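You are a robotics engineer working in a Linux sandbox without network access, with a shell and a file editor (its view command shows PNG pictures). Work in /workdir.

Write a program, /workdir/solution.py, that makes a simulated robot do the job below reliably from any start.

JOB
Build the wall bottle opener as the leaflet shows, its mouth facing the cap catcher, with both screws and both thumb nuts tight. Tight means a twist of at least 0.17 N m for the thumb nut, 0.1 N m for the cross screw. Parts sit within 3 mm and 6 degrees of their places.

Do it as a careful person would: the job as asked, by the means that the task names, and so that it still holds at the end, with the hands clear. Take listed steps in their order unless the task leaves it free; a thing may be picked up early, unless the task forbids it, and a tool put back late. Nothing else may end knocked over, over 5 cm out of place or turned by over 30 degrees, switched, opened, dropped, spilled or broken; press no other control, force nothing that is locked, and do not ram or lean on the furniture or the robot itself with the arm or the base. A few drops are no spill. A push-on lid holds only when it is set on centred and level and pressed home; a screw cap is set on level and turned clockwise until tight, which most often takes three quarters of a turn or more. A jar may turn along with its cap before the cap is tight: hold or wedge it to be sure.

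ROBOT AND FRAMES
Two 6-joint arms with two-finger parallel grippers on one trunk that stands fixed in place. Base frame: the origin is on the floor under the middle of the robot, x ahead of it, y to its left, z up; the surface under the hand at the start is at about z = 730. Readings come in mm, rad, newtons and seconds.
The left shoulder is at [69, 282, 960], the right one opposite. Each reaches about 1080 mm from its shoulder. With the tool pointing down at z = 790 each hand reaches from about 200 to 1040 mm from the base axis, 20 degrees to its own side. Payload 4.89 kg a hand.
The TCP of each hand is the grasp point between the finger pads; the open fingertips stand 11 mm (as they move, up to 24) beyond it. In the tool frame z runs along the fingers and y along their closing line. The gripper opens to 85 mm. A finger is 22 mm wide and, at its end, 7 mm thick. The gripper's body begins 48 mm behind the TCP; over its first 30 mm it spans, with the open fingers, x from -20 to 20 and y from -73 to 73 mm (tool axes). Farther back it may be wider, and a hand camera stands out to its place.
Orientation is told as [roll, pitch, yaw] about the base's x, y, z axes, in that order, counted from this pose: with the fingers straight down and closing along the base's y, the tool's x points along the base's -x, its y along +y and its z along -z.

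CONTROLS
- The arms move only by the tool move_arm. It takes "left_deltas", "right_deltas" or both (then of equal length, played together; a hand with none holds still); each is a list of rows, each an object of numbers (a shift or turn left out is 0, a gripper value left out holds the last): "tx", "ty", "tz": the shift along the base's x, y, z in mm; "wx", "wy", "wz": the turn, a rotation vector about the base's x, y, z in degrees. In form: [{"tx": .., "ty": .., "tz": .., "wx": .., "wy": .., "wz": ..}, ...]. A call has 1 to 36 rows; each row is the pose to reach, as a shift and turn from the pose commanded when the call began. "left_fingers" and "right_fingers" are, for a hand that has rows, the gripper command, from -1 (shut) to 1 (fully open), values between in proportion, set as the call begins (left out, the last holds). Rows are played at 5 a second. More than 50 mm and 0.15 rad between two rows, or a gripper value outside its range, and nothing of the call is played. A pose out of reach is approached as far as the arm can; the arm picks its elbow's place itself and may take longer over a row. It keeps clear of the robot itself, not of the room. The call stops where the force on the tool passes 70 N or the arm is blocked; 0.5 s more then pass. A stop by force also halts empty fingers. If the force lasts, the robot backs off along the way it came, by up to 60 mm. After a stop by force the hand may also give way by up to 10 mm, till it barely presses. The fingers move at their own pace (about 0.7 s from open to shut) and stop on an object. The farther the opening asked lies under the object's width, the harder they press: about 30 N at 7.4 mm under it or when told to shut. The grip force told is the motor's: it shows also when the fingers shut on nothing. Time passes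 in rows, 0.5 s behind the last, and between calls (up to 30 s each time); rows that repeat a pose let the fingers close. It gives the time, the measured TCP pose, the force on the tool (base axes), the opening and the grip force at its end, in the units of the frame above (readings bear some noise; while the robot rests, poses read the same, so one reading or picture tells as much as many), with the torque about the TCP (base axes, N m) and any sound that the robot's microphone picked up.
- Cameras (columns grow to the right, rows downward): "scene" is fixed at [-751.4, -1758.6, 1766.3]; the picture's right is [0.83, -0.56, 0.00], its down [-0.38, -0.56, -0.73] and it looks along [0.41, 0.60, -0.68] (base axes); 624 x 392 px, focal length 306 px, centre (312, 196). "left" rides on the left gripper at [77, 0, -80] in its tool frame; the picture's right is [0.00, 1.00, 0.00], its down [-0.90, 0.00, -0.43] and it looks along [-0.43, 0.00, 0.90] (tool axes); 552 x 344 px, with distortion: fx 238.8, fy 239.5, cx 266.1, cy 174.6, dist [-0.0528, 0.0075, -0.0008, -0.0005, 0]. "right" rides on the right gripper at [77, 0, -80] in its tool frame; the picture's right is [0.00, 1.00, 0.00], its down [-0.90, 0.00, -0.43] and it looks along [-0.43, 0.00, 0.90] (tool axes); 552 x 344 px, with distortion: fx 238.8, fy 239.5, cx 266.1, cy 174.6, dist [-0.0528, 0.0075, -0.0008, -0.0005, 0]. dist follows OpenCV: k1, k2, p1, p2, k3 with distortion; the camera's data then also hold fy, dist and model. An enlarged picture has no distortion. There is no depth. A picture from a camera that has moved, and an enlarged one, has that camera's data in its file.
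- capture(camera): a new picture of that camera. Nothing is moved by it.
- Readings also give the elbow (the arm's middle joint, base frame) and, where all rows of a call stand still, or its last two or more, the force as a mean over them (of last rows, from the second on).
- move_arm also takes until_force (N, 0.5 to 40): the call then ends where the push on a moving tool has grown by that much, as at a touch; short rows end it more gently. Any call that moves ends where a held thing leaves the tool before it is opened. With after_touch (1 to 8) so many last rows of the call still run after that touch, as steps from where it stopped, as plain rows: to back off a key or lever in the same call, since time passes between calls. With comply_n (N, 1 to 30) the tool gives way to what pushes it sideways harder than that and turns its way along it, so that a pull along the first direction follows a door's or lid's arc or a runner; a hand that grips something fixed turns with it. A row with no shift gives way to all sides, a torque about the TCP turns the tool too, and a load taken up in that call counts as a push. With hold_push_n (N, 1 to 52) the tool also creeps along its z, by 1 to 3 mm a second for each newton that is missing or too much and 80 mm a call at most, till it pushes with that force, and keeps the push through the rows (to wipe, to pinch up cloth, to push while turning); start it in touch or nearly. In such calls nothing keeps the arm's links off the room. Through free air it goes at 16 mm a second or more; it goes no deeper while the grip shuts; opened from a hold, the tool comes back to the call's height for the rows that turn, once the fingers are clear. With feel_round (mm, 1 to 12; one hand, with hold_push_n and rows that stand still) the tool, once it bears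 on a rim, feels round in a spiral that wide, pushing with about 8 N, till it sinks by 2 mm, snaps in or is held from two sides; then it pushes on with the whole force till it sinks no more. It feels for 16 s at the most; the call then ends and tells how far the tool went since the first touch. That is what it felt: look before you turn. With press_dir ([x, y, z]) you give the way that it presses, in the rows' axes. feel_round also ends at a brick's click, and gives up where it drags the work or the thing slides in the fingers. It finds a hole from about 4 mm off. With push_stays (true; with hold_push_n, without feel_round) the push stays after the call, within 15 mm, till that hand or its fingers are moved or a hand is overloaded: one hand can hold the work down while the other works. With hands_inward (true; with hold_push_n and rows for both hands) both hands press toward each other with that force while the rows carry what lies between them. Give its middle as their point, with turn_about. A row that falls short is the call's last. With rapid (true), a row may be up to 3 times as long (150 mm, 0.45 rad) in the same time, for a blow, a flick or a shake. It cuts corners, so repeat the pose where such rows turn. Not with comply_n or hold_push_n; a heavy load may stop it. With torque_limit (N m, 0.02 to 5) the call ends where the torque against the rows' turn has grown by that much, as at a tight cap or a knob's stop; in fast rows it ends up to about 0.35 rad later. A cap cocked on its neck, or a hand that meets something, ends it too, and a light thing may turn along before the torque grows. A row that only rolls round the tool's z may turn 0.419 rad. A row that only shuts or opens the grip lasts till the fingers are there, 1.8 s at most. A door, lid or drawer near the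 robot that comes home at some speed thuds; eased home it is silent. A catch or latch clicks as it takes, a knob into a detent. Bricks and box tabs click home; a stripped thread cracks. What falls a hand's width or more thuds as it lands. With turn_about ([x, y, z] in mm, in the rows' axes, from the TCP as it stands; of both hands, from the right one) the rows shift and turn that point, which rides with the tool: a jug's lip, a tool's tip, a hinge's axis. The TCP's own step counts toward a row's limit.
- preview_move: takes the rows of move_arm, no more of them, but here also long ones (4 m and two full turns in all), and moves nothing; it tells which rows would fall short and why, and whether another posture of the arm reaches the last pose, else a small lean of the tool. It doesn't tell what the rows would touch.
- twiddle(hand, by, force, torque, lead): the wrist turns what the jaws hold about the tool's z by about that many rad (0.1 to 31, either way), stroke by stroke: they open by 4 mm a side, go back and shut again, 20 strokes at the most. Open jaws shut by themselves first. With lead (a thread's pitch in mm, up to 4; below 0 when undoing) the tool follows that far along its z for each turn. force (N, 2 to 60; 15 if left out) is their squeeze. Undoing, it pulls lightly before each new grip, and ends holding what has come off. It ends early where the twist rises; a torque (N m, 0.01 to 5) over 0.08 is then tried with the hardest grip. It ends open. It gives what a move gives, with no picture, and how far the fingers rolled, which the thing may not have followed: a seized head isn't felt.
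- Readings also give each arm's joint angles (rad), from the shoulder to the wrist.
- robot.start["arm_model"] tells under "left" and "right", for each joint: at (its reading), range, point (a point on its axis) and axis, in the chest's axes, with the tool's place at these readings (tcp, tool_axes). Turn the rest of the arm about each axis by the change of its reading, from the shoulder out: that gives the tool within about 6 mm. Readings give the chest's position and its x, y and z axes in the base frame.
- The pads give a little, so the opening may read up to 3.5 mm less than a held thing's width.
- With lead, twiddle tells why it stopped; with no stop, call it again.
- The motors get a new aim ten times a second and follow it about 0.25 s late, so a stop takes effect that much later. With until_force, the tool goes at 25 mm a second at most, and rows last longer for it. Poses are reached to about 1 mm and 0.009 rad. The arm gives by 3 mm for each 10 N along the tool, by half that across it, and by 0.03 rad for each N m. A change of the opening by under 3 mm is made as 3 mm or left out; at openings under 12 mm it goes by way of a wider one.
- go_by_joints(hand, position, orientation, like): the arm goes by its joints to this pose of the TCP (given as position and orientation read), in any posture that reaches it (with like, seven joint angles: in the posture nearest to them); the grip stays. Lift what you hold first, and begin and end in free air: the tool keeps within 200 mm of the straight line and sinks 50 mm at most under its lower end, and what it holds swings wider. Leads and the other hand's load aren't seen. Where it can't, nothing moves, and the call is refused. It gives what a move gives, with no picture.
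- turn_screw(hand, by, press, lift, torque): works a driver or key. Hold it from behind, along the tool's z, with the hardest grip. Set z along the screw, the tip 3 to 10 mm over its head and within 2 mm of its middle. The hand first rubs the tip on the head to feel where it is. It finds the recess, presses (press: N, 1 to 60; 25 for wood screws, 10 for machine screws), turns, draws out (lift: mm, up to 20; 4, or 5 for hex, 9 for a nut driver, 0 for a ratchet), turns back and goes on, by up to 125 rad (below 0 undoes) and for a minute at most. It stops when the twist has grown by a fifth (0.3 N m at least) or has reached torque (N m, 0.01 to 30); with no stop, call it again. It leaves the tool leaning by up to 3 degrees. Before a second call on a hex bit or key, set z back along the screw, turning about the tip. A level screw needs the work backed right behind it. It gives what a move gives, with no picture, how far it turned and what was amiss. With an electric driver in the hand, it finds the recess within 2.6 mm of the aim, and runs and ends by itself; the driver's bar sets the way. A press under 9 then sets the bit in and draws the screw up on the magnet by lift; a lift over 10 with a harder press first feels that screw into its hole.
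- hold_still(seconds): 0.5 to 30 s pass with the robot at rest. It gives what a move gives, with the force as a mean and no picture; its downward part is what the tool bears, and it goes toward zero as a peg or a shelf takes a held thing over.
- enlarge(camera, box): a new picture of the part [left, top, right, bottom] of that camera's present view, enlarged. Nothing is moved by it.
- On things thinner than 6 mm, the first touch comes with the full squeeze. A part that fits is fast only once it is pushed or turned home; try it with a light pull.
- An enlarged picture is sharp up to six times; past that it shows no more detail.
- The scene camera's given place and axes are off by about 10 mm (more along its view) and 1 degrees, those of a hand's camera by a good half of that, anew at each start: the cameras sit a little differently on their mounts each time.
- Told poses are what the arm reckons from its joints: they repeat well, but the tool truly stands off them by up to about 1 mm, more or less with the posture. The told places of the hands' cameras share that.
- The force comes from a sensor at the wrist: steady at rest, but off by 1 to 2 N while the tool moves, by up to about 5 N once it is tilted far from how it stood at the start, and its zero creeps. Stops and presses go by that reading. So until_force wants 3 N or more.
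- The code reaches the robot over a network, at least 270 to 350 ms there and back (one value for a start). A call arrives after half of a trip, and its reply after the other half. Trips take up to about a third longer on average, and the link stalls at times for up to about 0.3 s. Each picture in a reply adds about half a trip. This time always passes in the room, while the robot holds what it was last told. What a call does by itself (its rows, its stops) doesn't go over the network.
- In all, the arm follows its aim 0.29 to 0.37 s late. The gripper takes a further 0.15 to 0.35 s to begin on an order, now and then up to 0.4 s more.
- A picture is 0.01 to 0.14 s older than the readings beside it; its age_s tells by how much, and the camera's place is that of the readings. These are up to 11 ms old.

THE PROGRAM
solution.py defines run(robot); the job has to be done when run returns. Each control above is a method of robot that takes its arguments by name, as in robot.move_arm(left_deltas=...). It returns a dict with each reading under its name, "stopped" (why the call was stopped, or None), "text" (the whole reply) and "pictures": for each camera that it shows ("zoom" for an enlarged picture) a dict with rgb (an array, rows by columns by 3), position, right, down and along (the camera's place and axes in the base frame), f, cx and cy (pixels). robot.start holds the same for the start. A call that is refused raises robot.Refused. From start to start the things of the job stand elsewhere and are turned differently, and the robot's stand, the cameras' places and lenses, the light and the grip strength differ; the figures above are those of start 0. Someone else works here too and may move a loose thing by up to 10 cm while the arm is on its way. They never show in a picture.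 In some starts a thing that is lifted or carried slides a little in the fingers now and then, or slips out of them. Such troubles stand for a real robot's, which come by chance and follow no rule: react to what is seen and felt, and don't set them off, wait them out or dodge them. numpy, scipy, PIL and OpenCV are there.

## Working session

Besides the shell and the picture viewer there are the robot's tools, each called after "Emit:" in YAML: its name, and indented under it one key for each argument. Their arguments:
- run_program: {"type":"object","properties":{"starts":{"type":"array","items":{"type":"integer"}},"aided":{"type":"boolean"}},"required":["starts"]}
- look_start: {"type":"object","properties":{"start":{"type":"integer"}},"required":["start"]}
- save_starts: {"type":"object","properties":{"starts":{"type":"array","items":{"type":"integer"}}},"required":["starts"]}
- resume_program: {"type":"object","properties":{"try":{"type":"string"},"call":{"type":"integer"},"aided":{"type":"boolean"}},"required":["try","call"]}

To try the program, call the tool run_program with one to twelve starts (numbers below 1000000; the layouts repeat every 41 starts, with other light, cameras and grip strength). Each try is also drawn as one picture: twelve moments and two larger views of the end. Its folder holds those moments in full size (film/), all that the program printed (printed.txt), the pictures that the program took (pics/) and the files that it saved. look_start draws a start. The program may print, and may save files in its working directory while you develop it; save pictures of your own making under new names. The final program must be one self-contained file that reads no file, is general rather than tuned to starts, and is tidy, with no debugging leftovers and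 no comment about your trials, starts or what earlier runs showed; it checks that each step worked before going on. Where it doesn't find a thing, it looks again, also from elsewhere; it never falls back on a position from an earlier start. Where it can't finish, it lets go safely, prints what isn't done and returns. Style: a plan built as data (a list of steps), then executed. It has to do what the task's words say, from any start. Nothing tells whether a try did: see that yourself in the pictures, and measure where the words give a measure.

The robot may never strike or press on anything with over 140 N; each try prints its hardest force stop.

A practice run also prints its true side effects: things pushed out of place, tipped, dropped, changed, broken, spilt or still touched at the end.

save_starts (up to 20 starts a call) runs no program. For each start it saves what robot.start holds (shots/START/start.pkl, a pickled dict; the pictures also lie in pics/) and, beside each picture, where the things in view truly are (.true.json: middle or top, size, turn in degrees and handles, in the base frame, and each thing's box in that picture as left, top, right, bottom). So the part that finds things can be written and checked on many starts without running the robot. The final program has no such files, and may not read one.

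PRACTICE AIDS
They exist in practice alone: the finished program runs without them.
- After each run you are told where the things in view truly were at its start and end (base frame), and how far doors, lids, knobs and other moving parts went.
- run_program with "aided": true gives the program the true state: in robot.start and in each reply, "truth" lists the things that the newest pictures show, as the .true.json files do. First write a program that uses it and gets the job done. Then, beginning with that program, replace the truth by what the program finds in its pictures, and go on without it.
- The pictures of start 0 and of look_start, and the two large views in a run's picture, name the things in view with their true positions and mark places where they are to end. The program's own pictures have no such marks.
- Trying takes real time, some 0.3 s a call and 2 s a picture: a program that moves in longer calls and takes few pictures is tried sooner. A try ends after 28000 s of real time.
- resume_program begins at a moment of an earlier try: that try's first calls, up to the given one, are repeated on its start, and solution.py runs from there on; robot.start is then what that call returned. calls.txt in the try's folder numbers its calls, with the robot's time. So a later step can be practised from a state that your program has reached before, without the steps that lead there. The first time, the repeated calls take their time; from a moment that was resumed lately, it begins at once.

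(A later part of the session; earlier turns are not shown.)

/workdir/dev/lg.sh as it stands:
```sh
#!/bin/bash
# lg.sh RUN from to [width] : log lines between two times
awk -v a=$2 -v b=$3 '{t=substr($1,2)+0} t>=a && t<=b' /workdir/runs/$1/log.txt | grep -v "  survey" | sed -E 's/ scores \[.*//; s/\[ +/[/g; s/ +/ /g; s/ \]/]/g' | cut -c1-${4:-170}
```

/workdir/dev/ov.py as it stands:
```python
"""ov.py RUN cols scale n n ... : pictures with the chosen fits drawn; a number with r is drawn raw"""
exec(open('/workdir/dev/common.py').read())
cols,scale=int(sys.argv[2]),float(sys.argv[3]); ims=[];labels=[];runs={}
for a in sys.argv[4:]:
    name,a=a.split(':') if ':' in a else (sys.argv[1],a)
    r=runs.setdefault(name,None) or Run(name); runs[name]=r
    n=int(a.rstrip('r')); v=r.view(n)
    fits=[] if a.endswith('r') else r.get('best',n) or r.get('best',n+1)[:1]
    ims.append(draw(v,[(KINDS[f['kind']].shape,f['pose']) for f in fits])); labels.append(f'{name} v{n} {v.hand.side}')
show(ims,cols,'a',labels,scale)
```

Emit:
run_program:
  starts: [46,50,66,41,61,69]
  aided: true

```text
start 46: the program ran to its end; ended at 283 s after 135 calls; force stops 0; side effects: none; picture: runs/023_start46/film.png
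truly, at the start (base frame, mm): oak backboard middle [617.0, 71.0, 771.0], turned 79.0 degrees; notched catcher side middle [639.0, -150.0, 766.0], turned -78.0 degrees; notched catcher side middle [649.0, -197.0, 766.0], turned -78.0 degrees; catcher bottom middle [660.0, -244.0, 762.0], turned -78.0 degrees; front slat middle [852.0, -140.0, 736.0], turned -93.0 degrees; front slat middle [807.0, -289.0, 736.0], turned 84.0 degrees; cast opener middle [799.0, 291.0, 746.0], turned -141.0 degrees; thumb nut middle [870.0, -88.0, 737.0], turned 165.0 degrees; thumb nut middle [709.0, 283.0, 737.0], turned -92.0 degrees; cross screw middle [829.0, 175.0, 734.0], turned 76.0 degrees; cross screw middle [846.0, 106.0, 734.0], turned -13.0 degrees; panel rack middle [649.0, -197.0, 743.0], turned -78.0 degrees; cross screwdriver middle [774.0, 388.0, 745.0], turned -5.0 degrees; screw block middle [863.0, 180.0, 741.0], turned -90.0 degrees; opener blank middle [668.0, 558.0, 741.0], turned 0.0 degrees
truly, at the end (base frame, mm): oak backboard middle [617.0, 71.0, 771.0], turned 79.0 degrees; notched catcher side middle [639.0, -150.0, 766.0], turned -78.0 degrees; notched catcher side middle [649.0, -197.0, 766.0], turned -78.0 degrees; catcher bottom middle [660.0, -244.0, 762.0], turned -78.0 degrees; front slat middle [852.0, -140.0, 736.0], turned -93.0 degrees; front slat middle [807.0, -289.0, 736.0], turned 84.0 degrees; cast opener middle [799.0, 291.0, 746.0], turned -141.0 degrees; thumb nut middle [870.0, -88.0, 737.0], turned 165.0 degrees; thumb nut middle [709.0, 283.0, 737.0], turned -92.0 degrees; cross screw middle [829.0, 175.0, 734.0], turned 76.0 degrees; cross screw middle [846.0, 106.0, 734.0], turned -13.0 degrees; backing square middle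 [613.0, 640.0, 736.0], turned -90.0 degrees; maple bottle opener middle [573.0, -765.0, 741.0], turned -90.0 degrees; opener blank middle [668.0, 558.0, 741.0], turned 0.0 degrees; heel block middle [698.0, 640.0, 743.0], turned -90.0 degrees; walnut bottle opener middle [573.0, -845.0, 741.0], turned -90.0 degrees
The bottle opener is built.

start 50: the program ran to its end; ended at 316 s after 146 calls; force stops 0; side effects: none; picture: runs/023_start50/film.png
truly, at the start (base frame, mm): oak backboard middle [614.0, 72.0, 771.0], turned 170.0 degrees; notched catcher side middle [688.0, -117.0, 766.0], turned -66.0 degrees; notched catcher side middle [707.0, -161.0, 766.0], turned -66.0 degrees; catcher bottom middle [727.0, -205.0, 762.0], turned -66.0 degrees; front slat middle [760.0, -280.0, 736.0], turned -90.0 degrees; front slat middle [858.0, -375.0, 736.0], turned -154.0 degrees; cast opener middle [731.0, 236.0, 746.0], turned 39.0 degrees; thumb nut middle [870.0, -365.0, 749.0], turned -71.0 degrees; thumb nut middle [583.0, -140.0, 737.0], turned -28.0 degrees; cross screw middle [606.0, 314.0, 734.0], turned -178.0 degrees; maple bottle opener middle [573.0, -815.0, 741.0], turned -90.0 degrees; walnut bottle opener middle [573.0, -895.0, 741.0], turned -90.0 degrees; cross screwdriver middle [766.0, 351.0, 745.0], turned 3.0 degrees; screw block middle [863.0, 130.0, 741.0], turned -90.0 degrees
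truly, at the end (base frame, mm): oak backboard middle [616.0, 85.0, 771.0], turned 175.0 degrees; notched catcher side middle [688.0, -117.0, 766.0], turned -66.0 degrees; notched catcher side middle [707.0, -161.0, 766.0], turned -66.0 degrees; catcher bottom middle [727.0, -205.0, 762.0], turned -66.0 degrees; front slat middle [760.0, -280.0, 736.0], turned -90.0 degrees; front slat middle [858.0, -375.0, 736.0], turned -154.0 degrees; cast opener middle [731.0, 236.0, 746.0], turned 39.0 degrees; thumb nut middle [870.0, -365.0, 749.0], turned -71.0 degrees; thumb nut middle [583.0, -140.0, 737.0], turned -28.0 degrees; cross screw middle [606.0, 314.0, 734.0], turned -178.0 degrees; backing square middle [613.0, 590.0, 736.0], turned -90.0 degrees; maple bottle opener middle [573.0, -815.0, 741.0], turned -90.0 degrees; opener blank middle [668.0, 508.0, 741.0], turned 0.0 degrees; heel block middle [698.0, 590.0, 743.0], turned -90.0 degrees; jig base middle [678.0, 800.0, 771.0], turned -90.0 degrees; walnut bottle opener middle [573.0, -895.0, 741.0], turned -90.0 degrees
The bottle opener is built.

start 66: the program ran to its end; ended at 377 s after 174 calls; force stops 0; side effects: none; picture: runs/023_start66/film.png
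truly, at the start (base frame, mm): oak backboard middle [655.0, 249.0, 771.0], turned -163.0 degrees; notched catcher side middle [722.0, -58.0, 766.0], turned -110.0 degrees; notched catcher side middle [705.0, -103.0, 766.0], turned -110.0 degrees; catcher bottom middle [689.0, -148.0, 762.0], turned -110.0 degrees; front slat middle [808.0, 36.0, 736.0], turned -178.0 degrees; front slat middle [850.0, -218.0, 736.0], turned -45.0 degrees; cast opener middle [662.0, 48.0, 746.0], turned -133.0 degrees; thumb nut middle [819.0, -111.0, 737.0], turned 92.0 degrees; thumb nut middle [872.0, -124.0, 737.0], turned 140.0 degrees; cross screw middle [835.0, 57.0, 734.0], turned 123.0 degrees; cross screw middle [847.0, -3.0, 734.0], turned -51.0 degrees; cross screwdriver middle [718.0, 454.0, 745.0], turned -30.0 degrees; opener blank middle [718.0, 608.0, 741.0], turned 0.0 degrees; panel rack middle [705.0, -103.0, 743.0], turned -110.0 degrees; heel block middle [748.0, 690.0, 743.0], turned -90.0 degrees; backing square middle [663.0, 690.0, 736.0], turned -90.0 degrees
truly, at the end (base frame, mm): oak backboard middle [655.0, 249.0, 771.0], turned -163.0 degrees; notched catcher side middle [722.0, -58.0, 766.0], turned -110.0 degrees; notched catcher side middle [705.0, -103.0, 766.0], turned -110.0 degrees; catcher bottom middle [689.0, -148.0, 762.0], turned -110.0 degrees; front slat middle [808.0, 36.0, 736.0], turned -178.0 degrees; front slat middle [850.0, -218.0, 736.0], turned -45.0 degrees; cast opener middle [662.0, 48.0, 746.0], turned -133.0 degrees; thumb nut middle [819.0, -111.0, 737.0], turned 92.0 degrees; thumb nut middle [872.0, -124.0, 737.0], turned 140.0 degrees; cross screw middle [835.0, 57.0, 734.0], turned 123.0 degrees; cross screw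 middle [847.0, -3.0, 734.0], turned -51.0 degrees; maple bottle opener middle [623.0, -715.0, 741.0], turned -90.0 degrees; backing square middle [663.0, 690.0, 736.0], turned -90.0 degrees; walnut bottle opener middle [623.0, -795.0, 741.0], turned -90.0 degrees; cross screwdriver middle [498.0, -302.0, 738.0], turned -179.0 degrees; opener blank middle [718.0, 608.0, 741.0], turned 0.0 degrees
Could not try the driver: the screwdriver slipped out of the fingers.
The bottle opener is built.

start 41: the program ran to its end; ended at 340 s after 157 calls; force stops 0; side effects: none; picture: runs/023_start41/film.png
truly, at the start (base frame, mm): oak backboard middle [744.0, 70.0, 771.0], turned -90.0 degrees; notched catcher side middle [615.0, -180.0, 766.0], turned -75.0 degrees; notched catcher side middle [627.0, -227.0, 766.0], turned -75.0 degrees; catcher bottom middle [640.0, -273.0, 762.0], turned -75.0 degrees; front slat middle [779.0, -195.0, 736.0], turned -35.0 degrees; front slat middle [849.0, -324.0, 736.0], turned -69.0 degrees; cast opener middle [544.0, 289.0, 746.0], turned 145.0 degrees; thumb nut middle [907.0, -14.0, 737.0], turned 29.0 degrees; thumb nut middle [616.0, 22.0, 737.0], turned 97.0 degrees; cross screw middle [758.0, 319.0, 734.0], turned 104.0 degrees; panel rack middle [627.0, -227.0, 743.0], turned -75.0 degrees
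truly, at the end (base frame, mm): oak backboard middle [744.0, 70.0, 771.0], turned -90.0 degrees; notched catcher side middle [615.0, -180.0, 766.0], turned -75.0 degrees; notched catcher side middle [627.0, -227.0, 766.0], turned -75.0 degrees; catcher bottom middle [640.0, -273.0, 762.0], turned -75.0 degrees; front slat middle [779.0, -195.0, 736.0], turned -35.0 degrees; front slat middle [849.0, -324.0, 736.0], turned -69.0 degrees; cast opener middle [544.0, 289.0, 746.0], turned 145.0 degrees; thumb nut middle [907.0, -14.0, 737.0], turned 29.0 degrees; thumb nut middle [616.0, 22.0, 737.0], turned 97.0 degrees; cross screw middle [864.0, 9.0, 734.0], turned 88.0 degrees; cross screw middle [757.0, 319.0, 734.0], turned 144.0 degrees; backing square middle [663.0, 640.0, 736.0], turned -90.0 degrees; maple bottle opener middle [623.0, -765.0, 741.0], turned -90.0 degrees; opener blank middle [718.0, 558.0, 741.0], turned 0.0 degrees; walnut bottle opener middle [623.0, -845.0, 741.0], turned -90.0 degrees; heel block middle [748.0, 640.0, 743.0], turned -90.0 degrees
The bottle opener is built.

start 61: the program ran to its end; ended at 386 s after 174 calls; force stops 0; side effects: wall driver on the floor; picture: runs/023_start61/film.png
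truly, at the start (base frame, mm): oak backboard middle [793.0, -63.0, 771.0], turned 84.0 degrees; notched catcher side middle [757.0, -291.0, 766.0], turned -108.0 degrees; notched catcher side middle [743.0, -336.0, 766.0], turned -108.0 degrees; catcher bottom middle [728.0, -382.0, 762.0], turned -108.0 degrees; front slat middle [943.0, -237.0, 736.0], turned -21.0 degrees; front slat middle [896.0, -465.0, 736.0], turned -132.0 degrees; cast opener middle [640.0, 100.0, 746.0], turned -19.0 degrees; thumb nut middle [994.0, 177.0, 737.0], turned -40.0 degrees; thumb nut middle [910.0, 84.0, 737.0], turned 95.0 degrees; cross screw middle [904.0, 151.0, 734.0], turned 102.0 degrees; cross screw middle [952.0, -223.0, 746.0], turned -124.0 degrees; panel rack middle [743.0, -336.0, 743.0], turned -108.0 degrees; cross screwdriver middle [771.0, 284.0, 745.0], turned 35.0 degrees; opener blank middle [768.0, 458.0, 741.0], turned 0.0 degrees
truly, at the end (base frame, mm): oak backboard middle [686.0, 12.0, 786.0], turned 49.0 degrees; notched catcher side middle [757.0, -291.0, 766.0], turned -108.0 degrees; notched catcher side middle [743.0, -336.0, 766.0], turned -108.0 degrees; catcher bottom middle [728.0, -382.0, 762.0], turned -108.0 degrees; front slat middle [943.0, -237.0, 736.0], turned -21.0 degrees; front slat middle [896.0, -465.0, 736.0], turned -132.0 degrees; cast opener middle [640.0, 100.0, 746.0], turned -19.0 degrees; thumb nut middle [994.0, 177.0, 737.0], turned -40.0 degrees; thumb nut middle [910.0, 84.0, 737.0], turned 95.0 degrees; cross screw middle [904.0, 151.0, 734.0], turned 102.0 degrees; cross screw middle [952.0, -223.0, 746.0], turned -124.0 degrees; backing square middle [713.0, 540.0, 736.0], turned -90.0 degrees
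Could not try the driver: the fingers missed the screwdriver.
Could not try the driver: the screwdriver's tip is not to be seen.
Could not try the driver: the screwdriver's tip is not to be seen.
Not done: try the driver.

start 69: the program ran to its end; ended at 425 s after 204 calls; force stops 0; side effects: none; picture: runs/023_start69/film.png
truly, at the start (base frame, mm): oak backboard middle [690.0, 202.0, 771.0], turned -1.0 degrees; notched catcher side middle [608.0, -85.0, 766.0], turned -64.0 degrees; notched catcher side middle [629.0, -128.0, 766.0], turned -64.0 degrees; catcher bottom middle [650.0, -171.0, 762.0], turned -64.0 degrees; front slat middle [755.0, -313.0, 736.0], turned 9.0 degrees; front slat middle [896.0, -91.0, 736.0], turned -12.0 degrees; cast opener middle [750.0, 345.0, 746.0], turned -59.0 degrees; thumb nut middle [861.0, 312.0, 737.0], turned 51.0 degrees; thumb nut middle [827.0, 18.0, 737.0], turned 138.0 degrees; cross screw middle [910.0, -57.0, 746.0], turned 95.0 degrees; cross screw middle [903.0, 352.0, 734.0], turned 124.0 degrees; panel rack middle [629.0, -128.0, 743.0], turned -64.0 degrees; cross screwdriver middle [763.0, 438.0, 745.0], turned -2.0 degrees
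truly, at the end (base frame, mm): oak backboard middle [692.0, 210.0, 771.0], turned -4.0 degrees; notched catcher side middle [607.0, -86.0, 766.0], turned -63.0 degrees; notched catcher side middle [628.0, -129.0, 766.0], turned -63.0 degrees; catcher bottom middle [651.0, -172.0, 762.0], turned -63.0 degrees; front slat middle [755.0, -313.0, 736.0], turned 9.0 degrees; front slat middle [896.0, -91.0, 736.0], turned -12.0 degrees; cast opener middle [751.0, 345.0, 746.0], turned -59.0 degrees; thumb nut middle [861.0, 312.0, 737.0], turned 51.0 degrees; thumb nut middle [827.0, 18.0, 737.0], turned 138.0 degrees; maple bottle opener middle [623.0, -715.0, 741.0], turned -90.0 degrees; backing square middle [663.0, 690.0, 736.0], turned -90.0 degrees; walnut bottle opener middle [623.0, -795.0, 741.0], turned -90.0 degrees; opener blank middle [718.0, 608.0, 741.0], turned 0.0 degrees; heel block middle [748.0, 690.0, 743.0], turned -90.0 degrees
Could not try the driver: the left hand fell short by 224 mm (stopped in row 1 (right hand): the held thing left the tool; the commanded pose is now the measured one).
Could not try the driver: the screwdriver slipped out of the fingers.
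Could not try the driver: the screwdriver slipped out of the fingers.
Not done: try the driver.
```

```bash
cd /workdir && for s in 61 69; do echo == $s; dev/lg.sh 023_start$s 85 500 190 | sed -E 's/ yaw .*tilt.*//; s/screwdriver/drv/g' | grep -v "board backb"; done
```

```text
== 61
[103s v22] recognised drv left support 0.61 fill 0.53 at [769. 281. 744.] err [-2.5 -2.9 -1.2]
[103s v22] STEP try the driver cpu 20
[115s v24] recognised drv left support 0.6 fill 0.53 at [769. 281. 744.] err [-2.4 -2.6 -1.2]
[115s v24] leg drv left grip 0 last lean 3
[119s v25] last look drv support 0.63 523 moved [-1.2 -0.72 -0.02] err [-3.6 -3.3 -1.2]
[127s v25] grasp drv left opening 27.3 of 27 force [-0.43 0.1 0.11]
[128s v26] load drv support 0.54 458 slid [0.2 0.15 0.01] [0. -0.46 -0.17] err [-4. -3.2 -1.1]
[133s v27] load drv support 0.77 458 slid [0.2 0.04 0.04] [0. -0.01 -0.05] err [1.2 -4.5 2.4]
[140s v28] hand-over drv support 0.71 391 moved [-0.01 -1.5 -0.18] err [1.2 -6.1 2.2]
[144s v28] grasp drv right opening 33.5 of 32.6 force [0.73 -1.23 -0.19]
[162s v32] tip support 0.73 0.9 held [-1.62 -1.26 185.56] rough [-1.68 -1.27 185.38] was [-0.64 -0. 183.78]
[172s v34] touch [0.04 -0.1 -2.01] [-0.1 0.3 0.5]
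[189s v35] hand-over drv support 0.72 412 moved [-0.28 8.57 2.2] err [1.7 3.6 2.2]
[193s v35] grasp drv left opening 27.3 of 27 force [1.04 -0.5 -2.21]
[203s v36] load drv support 0.61 348 slid [-0.28 0.1 0.17] [0. -1.13 -0.08] err [1.9 3.1 2.6]
[210s v37] hand-over drv support 0.64 257 moved [-3.21 -12.37 6.09] err [-1.3 -9.3 8.7]
[214s v37] grasp drv right opening 34.3 of 32.6 force [0.39 -1.09 -0.37]
[231s v41] tip support 0.72 0.89 held [-10.2 -2.03 193.06] rough [-10.13 -1.97 192.74] was [-0.02 0. 183.98]
[242s v43] touch [-0.07 -0.82 -6.86] [0.4 0.2 0.]
[260s v44] hand-over drv support 0.49 421 moved [0.14 4.57 15.64] err [-2.9 68.4 41.5]
[265s v44] grasp drv left opening 0.0 of 27 force [1.06 -0.15 -1.8]
[274s v44] SETBACK Setback('the fingers missed the drv') grasp:1557 < hand_over:1710 < put_driver_down:2025 < try_driver:2392
[274s v44] STEP try the driver cpu 28
[296s v47] recognised backboard left support 0.5 fill 0.59 at [682. 18. 771.] err [-4.4 6. -15.]
[313s v51] tip support 0.19 0.21 held [7.04 10.3 192.9] rough [6.94 10.3 192.78] was [-10.2 -2.03 193.06]
[313s v51] SETBACK Setback("the drv's tip is not to be seen") find_tip:2080 < poise:2097 < try_driver:2384
[313s v51] STEP try the driver cpu 32
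[316s v55] tip support 0.21 0.2 held [4.77 9.66 183.62] rough [4.6 9.66 183.69] was [-10.2 -2.03 193.06]
[316s v55] SETBACK Setback("the drv's tip is not to be seen") find_tip:2080 < poise:2097 < try_driver:2384
[333s v56] hand-over drv support 0.5 421 moved [1.45 8.04 9.02] err [-3.5 95.8 24.8]
[338s v56] grasp drv left opening 0.0 of 27 force [0.9 -0.47 -1.54]
[355s v57] hand-over drv support 0.46 420 moved [0.93 7.73 9.07] err [-4.1 95.8 24.9]
[359s v57] grasp drv left opening 0.0 of 27 force [0.5 -0.44 -1.69]
[379s v57] CALL right {} None ['heard: thud'] at [515.1 318.2 953.5]
[386s v57] END cpu 36
== 69
[102s v22] recognised drv left support 0.65 fill 0.69 at [763. 437. 744.] err [-0.4 -1.3 -1.2]
[102s v22] STEP try the driver cpu 18
[114s v24] recognised drv left support 0.68 fill 0.71 at [763. 437. 744.] err [-0.3 -1.3 -1.2]
[114s v24] leg drv left grip 0 last lean 3
[118s v25] last look drv support 0.64 526 moved [-0.29 0.49 -0.04] err [-0.6 -0.8 -1.2]
[126s v25] grasp drv left opening 27.2 of 27 force [-0.19 -0.68 0.26]
[127s v26] load drv support 0.64 423 slid [-0.06 0.26 -0.09] [-0. -0.54 0.03] err [-0.6 -0.9 -1.4]
[132s v27] load drv support 0.76 469 slid [0.64 -0.43 4.26] [0.02 2.99 0.27] err [1.9 -5.6 -2.8]
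[139s v28] hand-over drv support 0.66 393 moved [-1.39 -0.19 3.55] err [0.5 -5.8 0.7]
[144s v28] grasp drv right opening 33.2 of 32.6 force [2.74 -0.26 -0.9]
[161s v32] tip support 0.55 0.81 held [-2.66 -0.47 183.99] rough [-1.98 3.12 183.88] was [0.41 -0. 183.79]
[172s v34] touch [0.27 0.87 -1.64] [0.2 0. 0.2]
[188s v35] hand-over drv support 0.74 401 moved [-0.89 7.35 1.19] err [3.6 0. 1.]
[193s v35] grasp drv left opening 27.2 of 27 force [1.25 0.71 1.]
[203s v36] load drv support 0.74 303 slid [-0.06 -0.08 -0.02] [0. 0.19 0.28] err [2.7 0.8 1.3]
[210s v37] hand-over drv support 0.64 276 moved [-1.37 -7.15 0.59] err [1.4 -6.3 1.9]
[215s v37] grasp drv right opening 33.2 of 32.6 force [2.91 -0.23 -1.]
[229s v38] CALL left {'left_fingers': 1.0} stopped in row 1 (right hand): the held thing left the tool; the commanded pose is now the measured one [] at [403.96 593.84 1001.69]
[229s v38] SHORT left goal [486.38 391.57 1052.32] [0.27 -0.33 -0.91] at [403.96 593.84 1001.69] force [-0.2 -0.6 -0.7] wrist [421.4 470.55 1271.65] joints [-0.83 -0.26 0. 2.16 1.9 1.56 -0.8
[229s v38] SETBACK Setback('the left hand fell short by 224 mm (stopped in row 1 (right hand): the held thing left the tool; the commanded pose is now the measured one)') follow:220 < cross:
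[229s v38] STEP try the driver cpu 24
[236s v39] SETBACK Setback('the drv slipped out of the fingers') lose:207 < check_load:1570 < find_tip:2069 < poise:2097 < try_driver:2384
[236s v39] STEP try the driver cpu 24
[259s v43] recognised drv left support 0.22 fill 0.25 at [720. 334. 742.] err [58. 53.8 -85.8]
[268s v45] recognised drv left support 0.28 fill -0.24 at [755. 254. 764.] err [92.6 -26.4 -64.]
[278s v47] recognised drv left support 0.22 fill -0.14 at [752. 267. 764.] err [133.3 -80.2 19.]
[328s v61] recognised drv left support 0.59 fill 0.73 at [622. 346. 744.] err [3.4 -1.5 -1.2]
[328s v61] leg drv left grip 1 last lean 3
[333s v62] last look drv support 0.47 483 moved [-1.72 -1.9 -0.03] err [1.7 -3.4 -1.2]
[341s v62] grasp drv left opening 27.2 of 27 force [-0.02 -0.82 -0.14]
[342s v63] load drv support 0.62 298 slid [0.01 0.01 0.09] [-0. -0.28 -0.18] err [-0. -3.6 -2.1]
[350s v64] load drv support 0.67 316 slid [-1.97 0.11 1.78] [-0.04 -9.86 0.5] err [1.9 -3. -2.7]
[357s v65] hand-over drv support 0.72 271 moved [-1.73 -1.71 12.68] err [0.2 -4.7 10.]
[362s v65] grasp drv right opening 33.5 of 32.6 force [-0.3 0.47 -1.63]
[379s v69] tip support 0.54 0.7 held [-2.63 1.51 191.71] rough [-2.78 1.52 191.42] was [-0.56 0. 183.99]
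[388s v71] touch [0.52 -0.01 2.59] [0.1 -0.6 1.4]
[403s v72] hand-over drv support 0.82 391 moved [-1.41 5.21 2.83] err [-1.1 5.1 5.6]
[408s v72] grasp drv left opening 27.2 of 27 force [2.16 0.42 0.85]
[418s v72] CALL left {} stopped in row 3 (left hand): the held thing left the tool; the commanded pose is now the measured one ['heard: thud'] at [580.16 0.04 940.39]
[420s v72] SETBACK Setback('the drv slipped out of the fingers') lose:207 < play:200 < follow:214 < cross:1316 < travel:1283 < hand_over:1695 < try_driver:2391
[424s v72] END cpu 37
```

```bash
cd /workdir && for s in 46 50 66 41; do echo == $s; dev/lg.sh 023_start$s 120 500 150 | sed -E 's/ yaw .*tilt.*//; s/screwdriver/drv/g' | grep -E "hand-over|tip|touch|SETB|leg|recog"; done; python3 dev/ov.py 023_start61 4 0.7 28 35 37 44 31 32 33r 34r 023_start69:31 023_start69:32 023_start69:33r 023_start69:34r
```

```text
== 46
[135s v28] hand-over drv support 0.67 390 moved [0.09 -2.9 2.47] err [0.6 -4.6 1.9]
[157s v32] tip support 0.68 0.76 held [1.25 0.63 184.09] rough [1.26 0.67 184.02] was [0.7 0. 183.87]
[167s v34] touch [-0.35 -0.25 -1.7] [-0.5 0.3 0.9]
[182s v35] hand-over drv support 0.72 402 moved [-0.17 -1.9 -1.84] err [4.9 -4.4 1.8]
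[203s v37] hand-over drv support 0.69 229 moved [-0.76 -0.88 0.33] err [3.6 -3.3 3.4]
[223s v41] tip support 0.6 0.66 held [-0.76 0.37 185.49] rough [-0.87 0.23 185.15] was [0.99 -0. 183.56]
[233s v43] touch [0.87 0.12 -3.35] [0.2 0.3 1.4]
[249s v44] hand-over drv support 0.78 350 moved [0.65 0.65 5.39] err [2.3 -3.3 4.2]
[278s v46] recognised drv left support 0.67 fill 0.63 at [777. 385. 744.] err [-0.8 -0. -1.2]
== 50
[138s v28] hand-over drv support 0.62 239 moved [-0.15 -3.4 -0.32] err [-0.3 -9.4 2.2]
[158s v32] tip support 0.71 0.85 held [4.31 1.67 188.32] rough [4.22 1.66 188.21] was [-0.75 0. 184.27]
[169s v34] touch [0.24 -0.51 -7.9] [0.1 0.7 -0.1]
[184s v35] hand-over drv support 0.75 402 moved [7.03 2.49 -0.51] err [0.3 -1. 0.7]
[205s v37] hand-over drv support 0.63 264 moved [-1.2 -1.56 -0.53] err [-0.4 -2.6 0.6]
[238s v40] recognised backboard left support 0.68 fill 0.16 at [632. 84. 771.] err [15.6 -1.3 0.]
[254s v44] tip support 0.75 0.83 held [-6.28 0.99 182.64] rough [-6.2 1.14 182.53] was [-0.12 0. 184.6]
[264s v46] touch [-0.23 0.18 -7.7] [-0.8 0.6 1.]
[278s v47] hand-over drv support 0.72 329 moved [1.68 -2.95 -5.51] err [4.4 -6.9 -2.5]
[310s v49] recognised drv left support 0.62 fill 0.61 at [762. 350. 744.] err [-3.1 -4.8 0.8]
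== 66
[160s v28] recognised drv right support 0.65 fill 0.57 at [499. -300. 744.] err [-1.5 1.1 -1.2]
[160s v28] leg drv right grip 0 last lean 3
[177s v30] SETBACK Setback('the drv slipped out of the fingers') lose:207 < play:200 < follow:214 < cross:1316 < travel:1283 < hand_over:1695 
[193s v34] recognised drv right support 0.67 fill 0.58 at [535. -199. 744.] err [-0.5 0.6 -1.2]
[193s v34] leg drv right grip 0 last lean 3
[217s v38] hand-over drv support 0.58 387 moved [0.58 4.13 4.27] err [0.7 6.7 4.1]
[240s v42] tip support 0.64 0.79 held [-2.93 -1.59 188.63] rough [-3. -1.44 188.5] was [-0.22 0. 184.11]
[251s v44] touch [1.03 -0.8 -8.05] [-0.8 0. 0.6]
[268s v45] hand-over drv support 0.69 397 moved [-1.04 4.89 -1.24] err [-0.9 4.4 4.4]
[290s v47] hand-over drv support 0.51 337 moved [-0.38 2.7 4.] err [-0.3 7.3 7.8]
[312s v51] tip support 0.66 0.82 held [-6.51 0.16 189.3] rough [-6.5 0.22 189.17] was [-0.75 -0. 184.19]
[322s v53] touch [-0.32 0.15 -0.04] [-0.5 0.5 0.6]
[341s v54] hand-over drv support 0.8 362 moved [-1.16 -3.04 -0.65] err [-1.5 -3.1 5.7]
[373s v56] recognised drv right support 0.57 fill 0.5 at [499. -300. 744.] err [1.4 2.3 5.8]
== 41
[153s v28] recognised drv right support 0.73 fill 0.6 at [499. -60. 743.] err [-1.6 -0.3 -2.4]
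[153s v28] leg drv right grip 0 last lean 4
[178s v32] hand-over drv support 0.71 392 moved [-0.03 0.49 3.63] err [-0.1 4.7 0.2]
[201s v36] tip support 0.68 0.75 held [1.26 -0.55 183.72] rough [1.24 -0.54 183.72] was [1.11 0. 183.11]
[212s v38] touch [0.79 0.3 -8.] [-0.8 -0.2 2.7]
[228s v39] hand-over drv support 0.73 409 moved [0.46 1.26 0.02] err [3.4 3.1 3.6]
[249s v41] hand-over drv support 0.73 325 moved [-2.36 5.42 1.09] err [1. 4.7 6.]
[271s v45] tip support 0.67 0.77 held [-2.04 0.16 186.63] rough [-2.07 0.21 186.54] was [-0.1 0. 183.99]
[281s v47] touch [0.39 0.14 -7.54] [-0.9 -0.4 2.]
[298s v48] hand-over drv support 0.76 380 moved [0.19 -5.93 0.81] err [1.7 -0.7 2.7]
[334s v50] recognised drv left support 0.72 fill 0.76 at [503. 119. 744.] err [2.4 1.7 -1.2]
```

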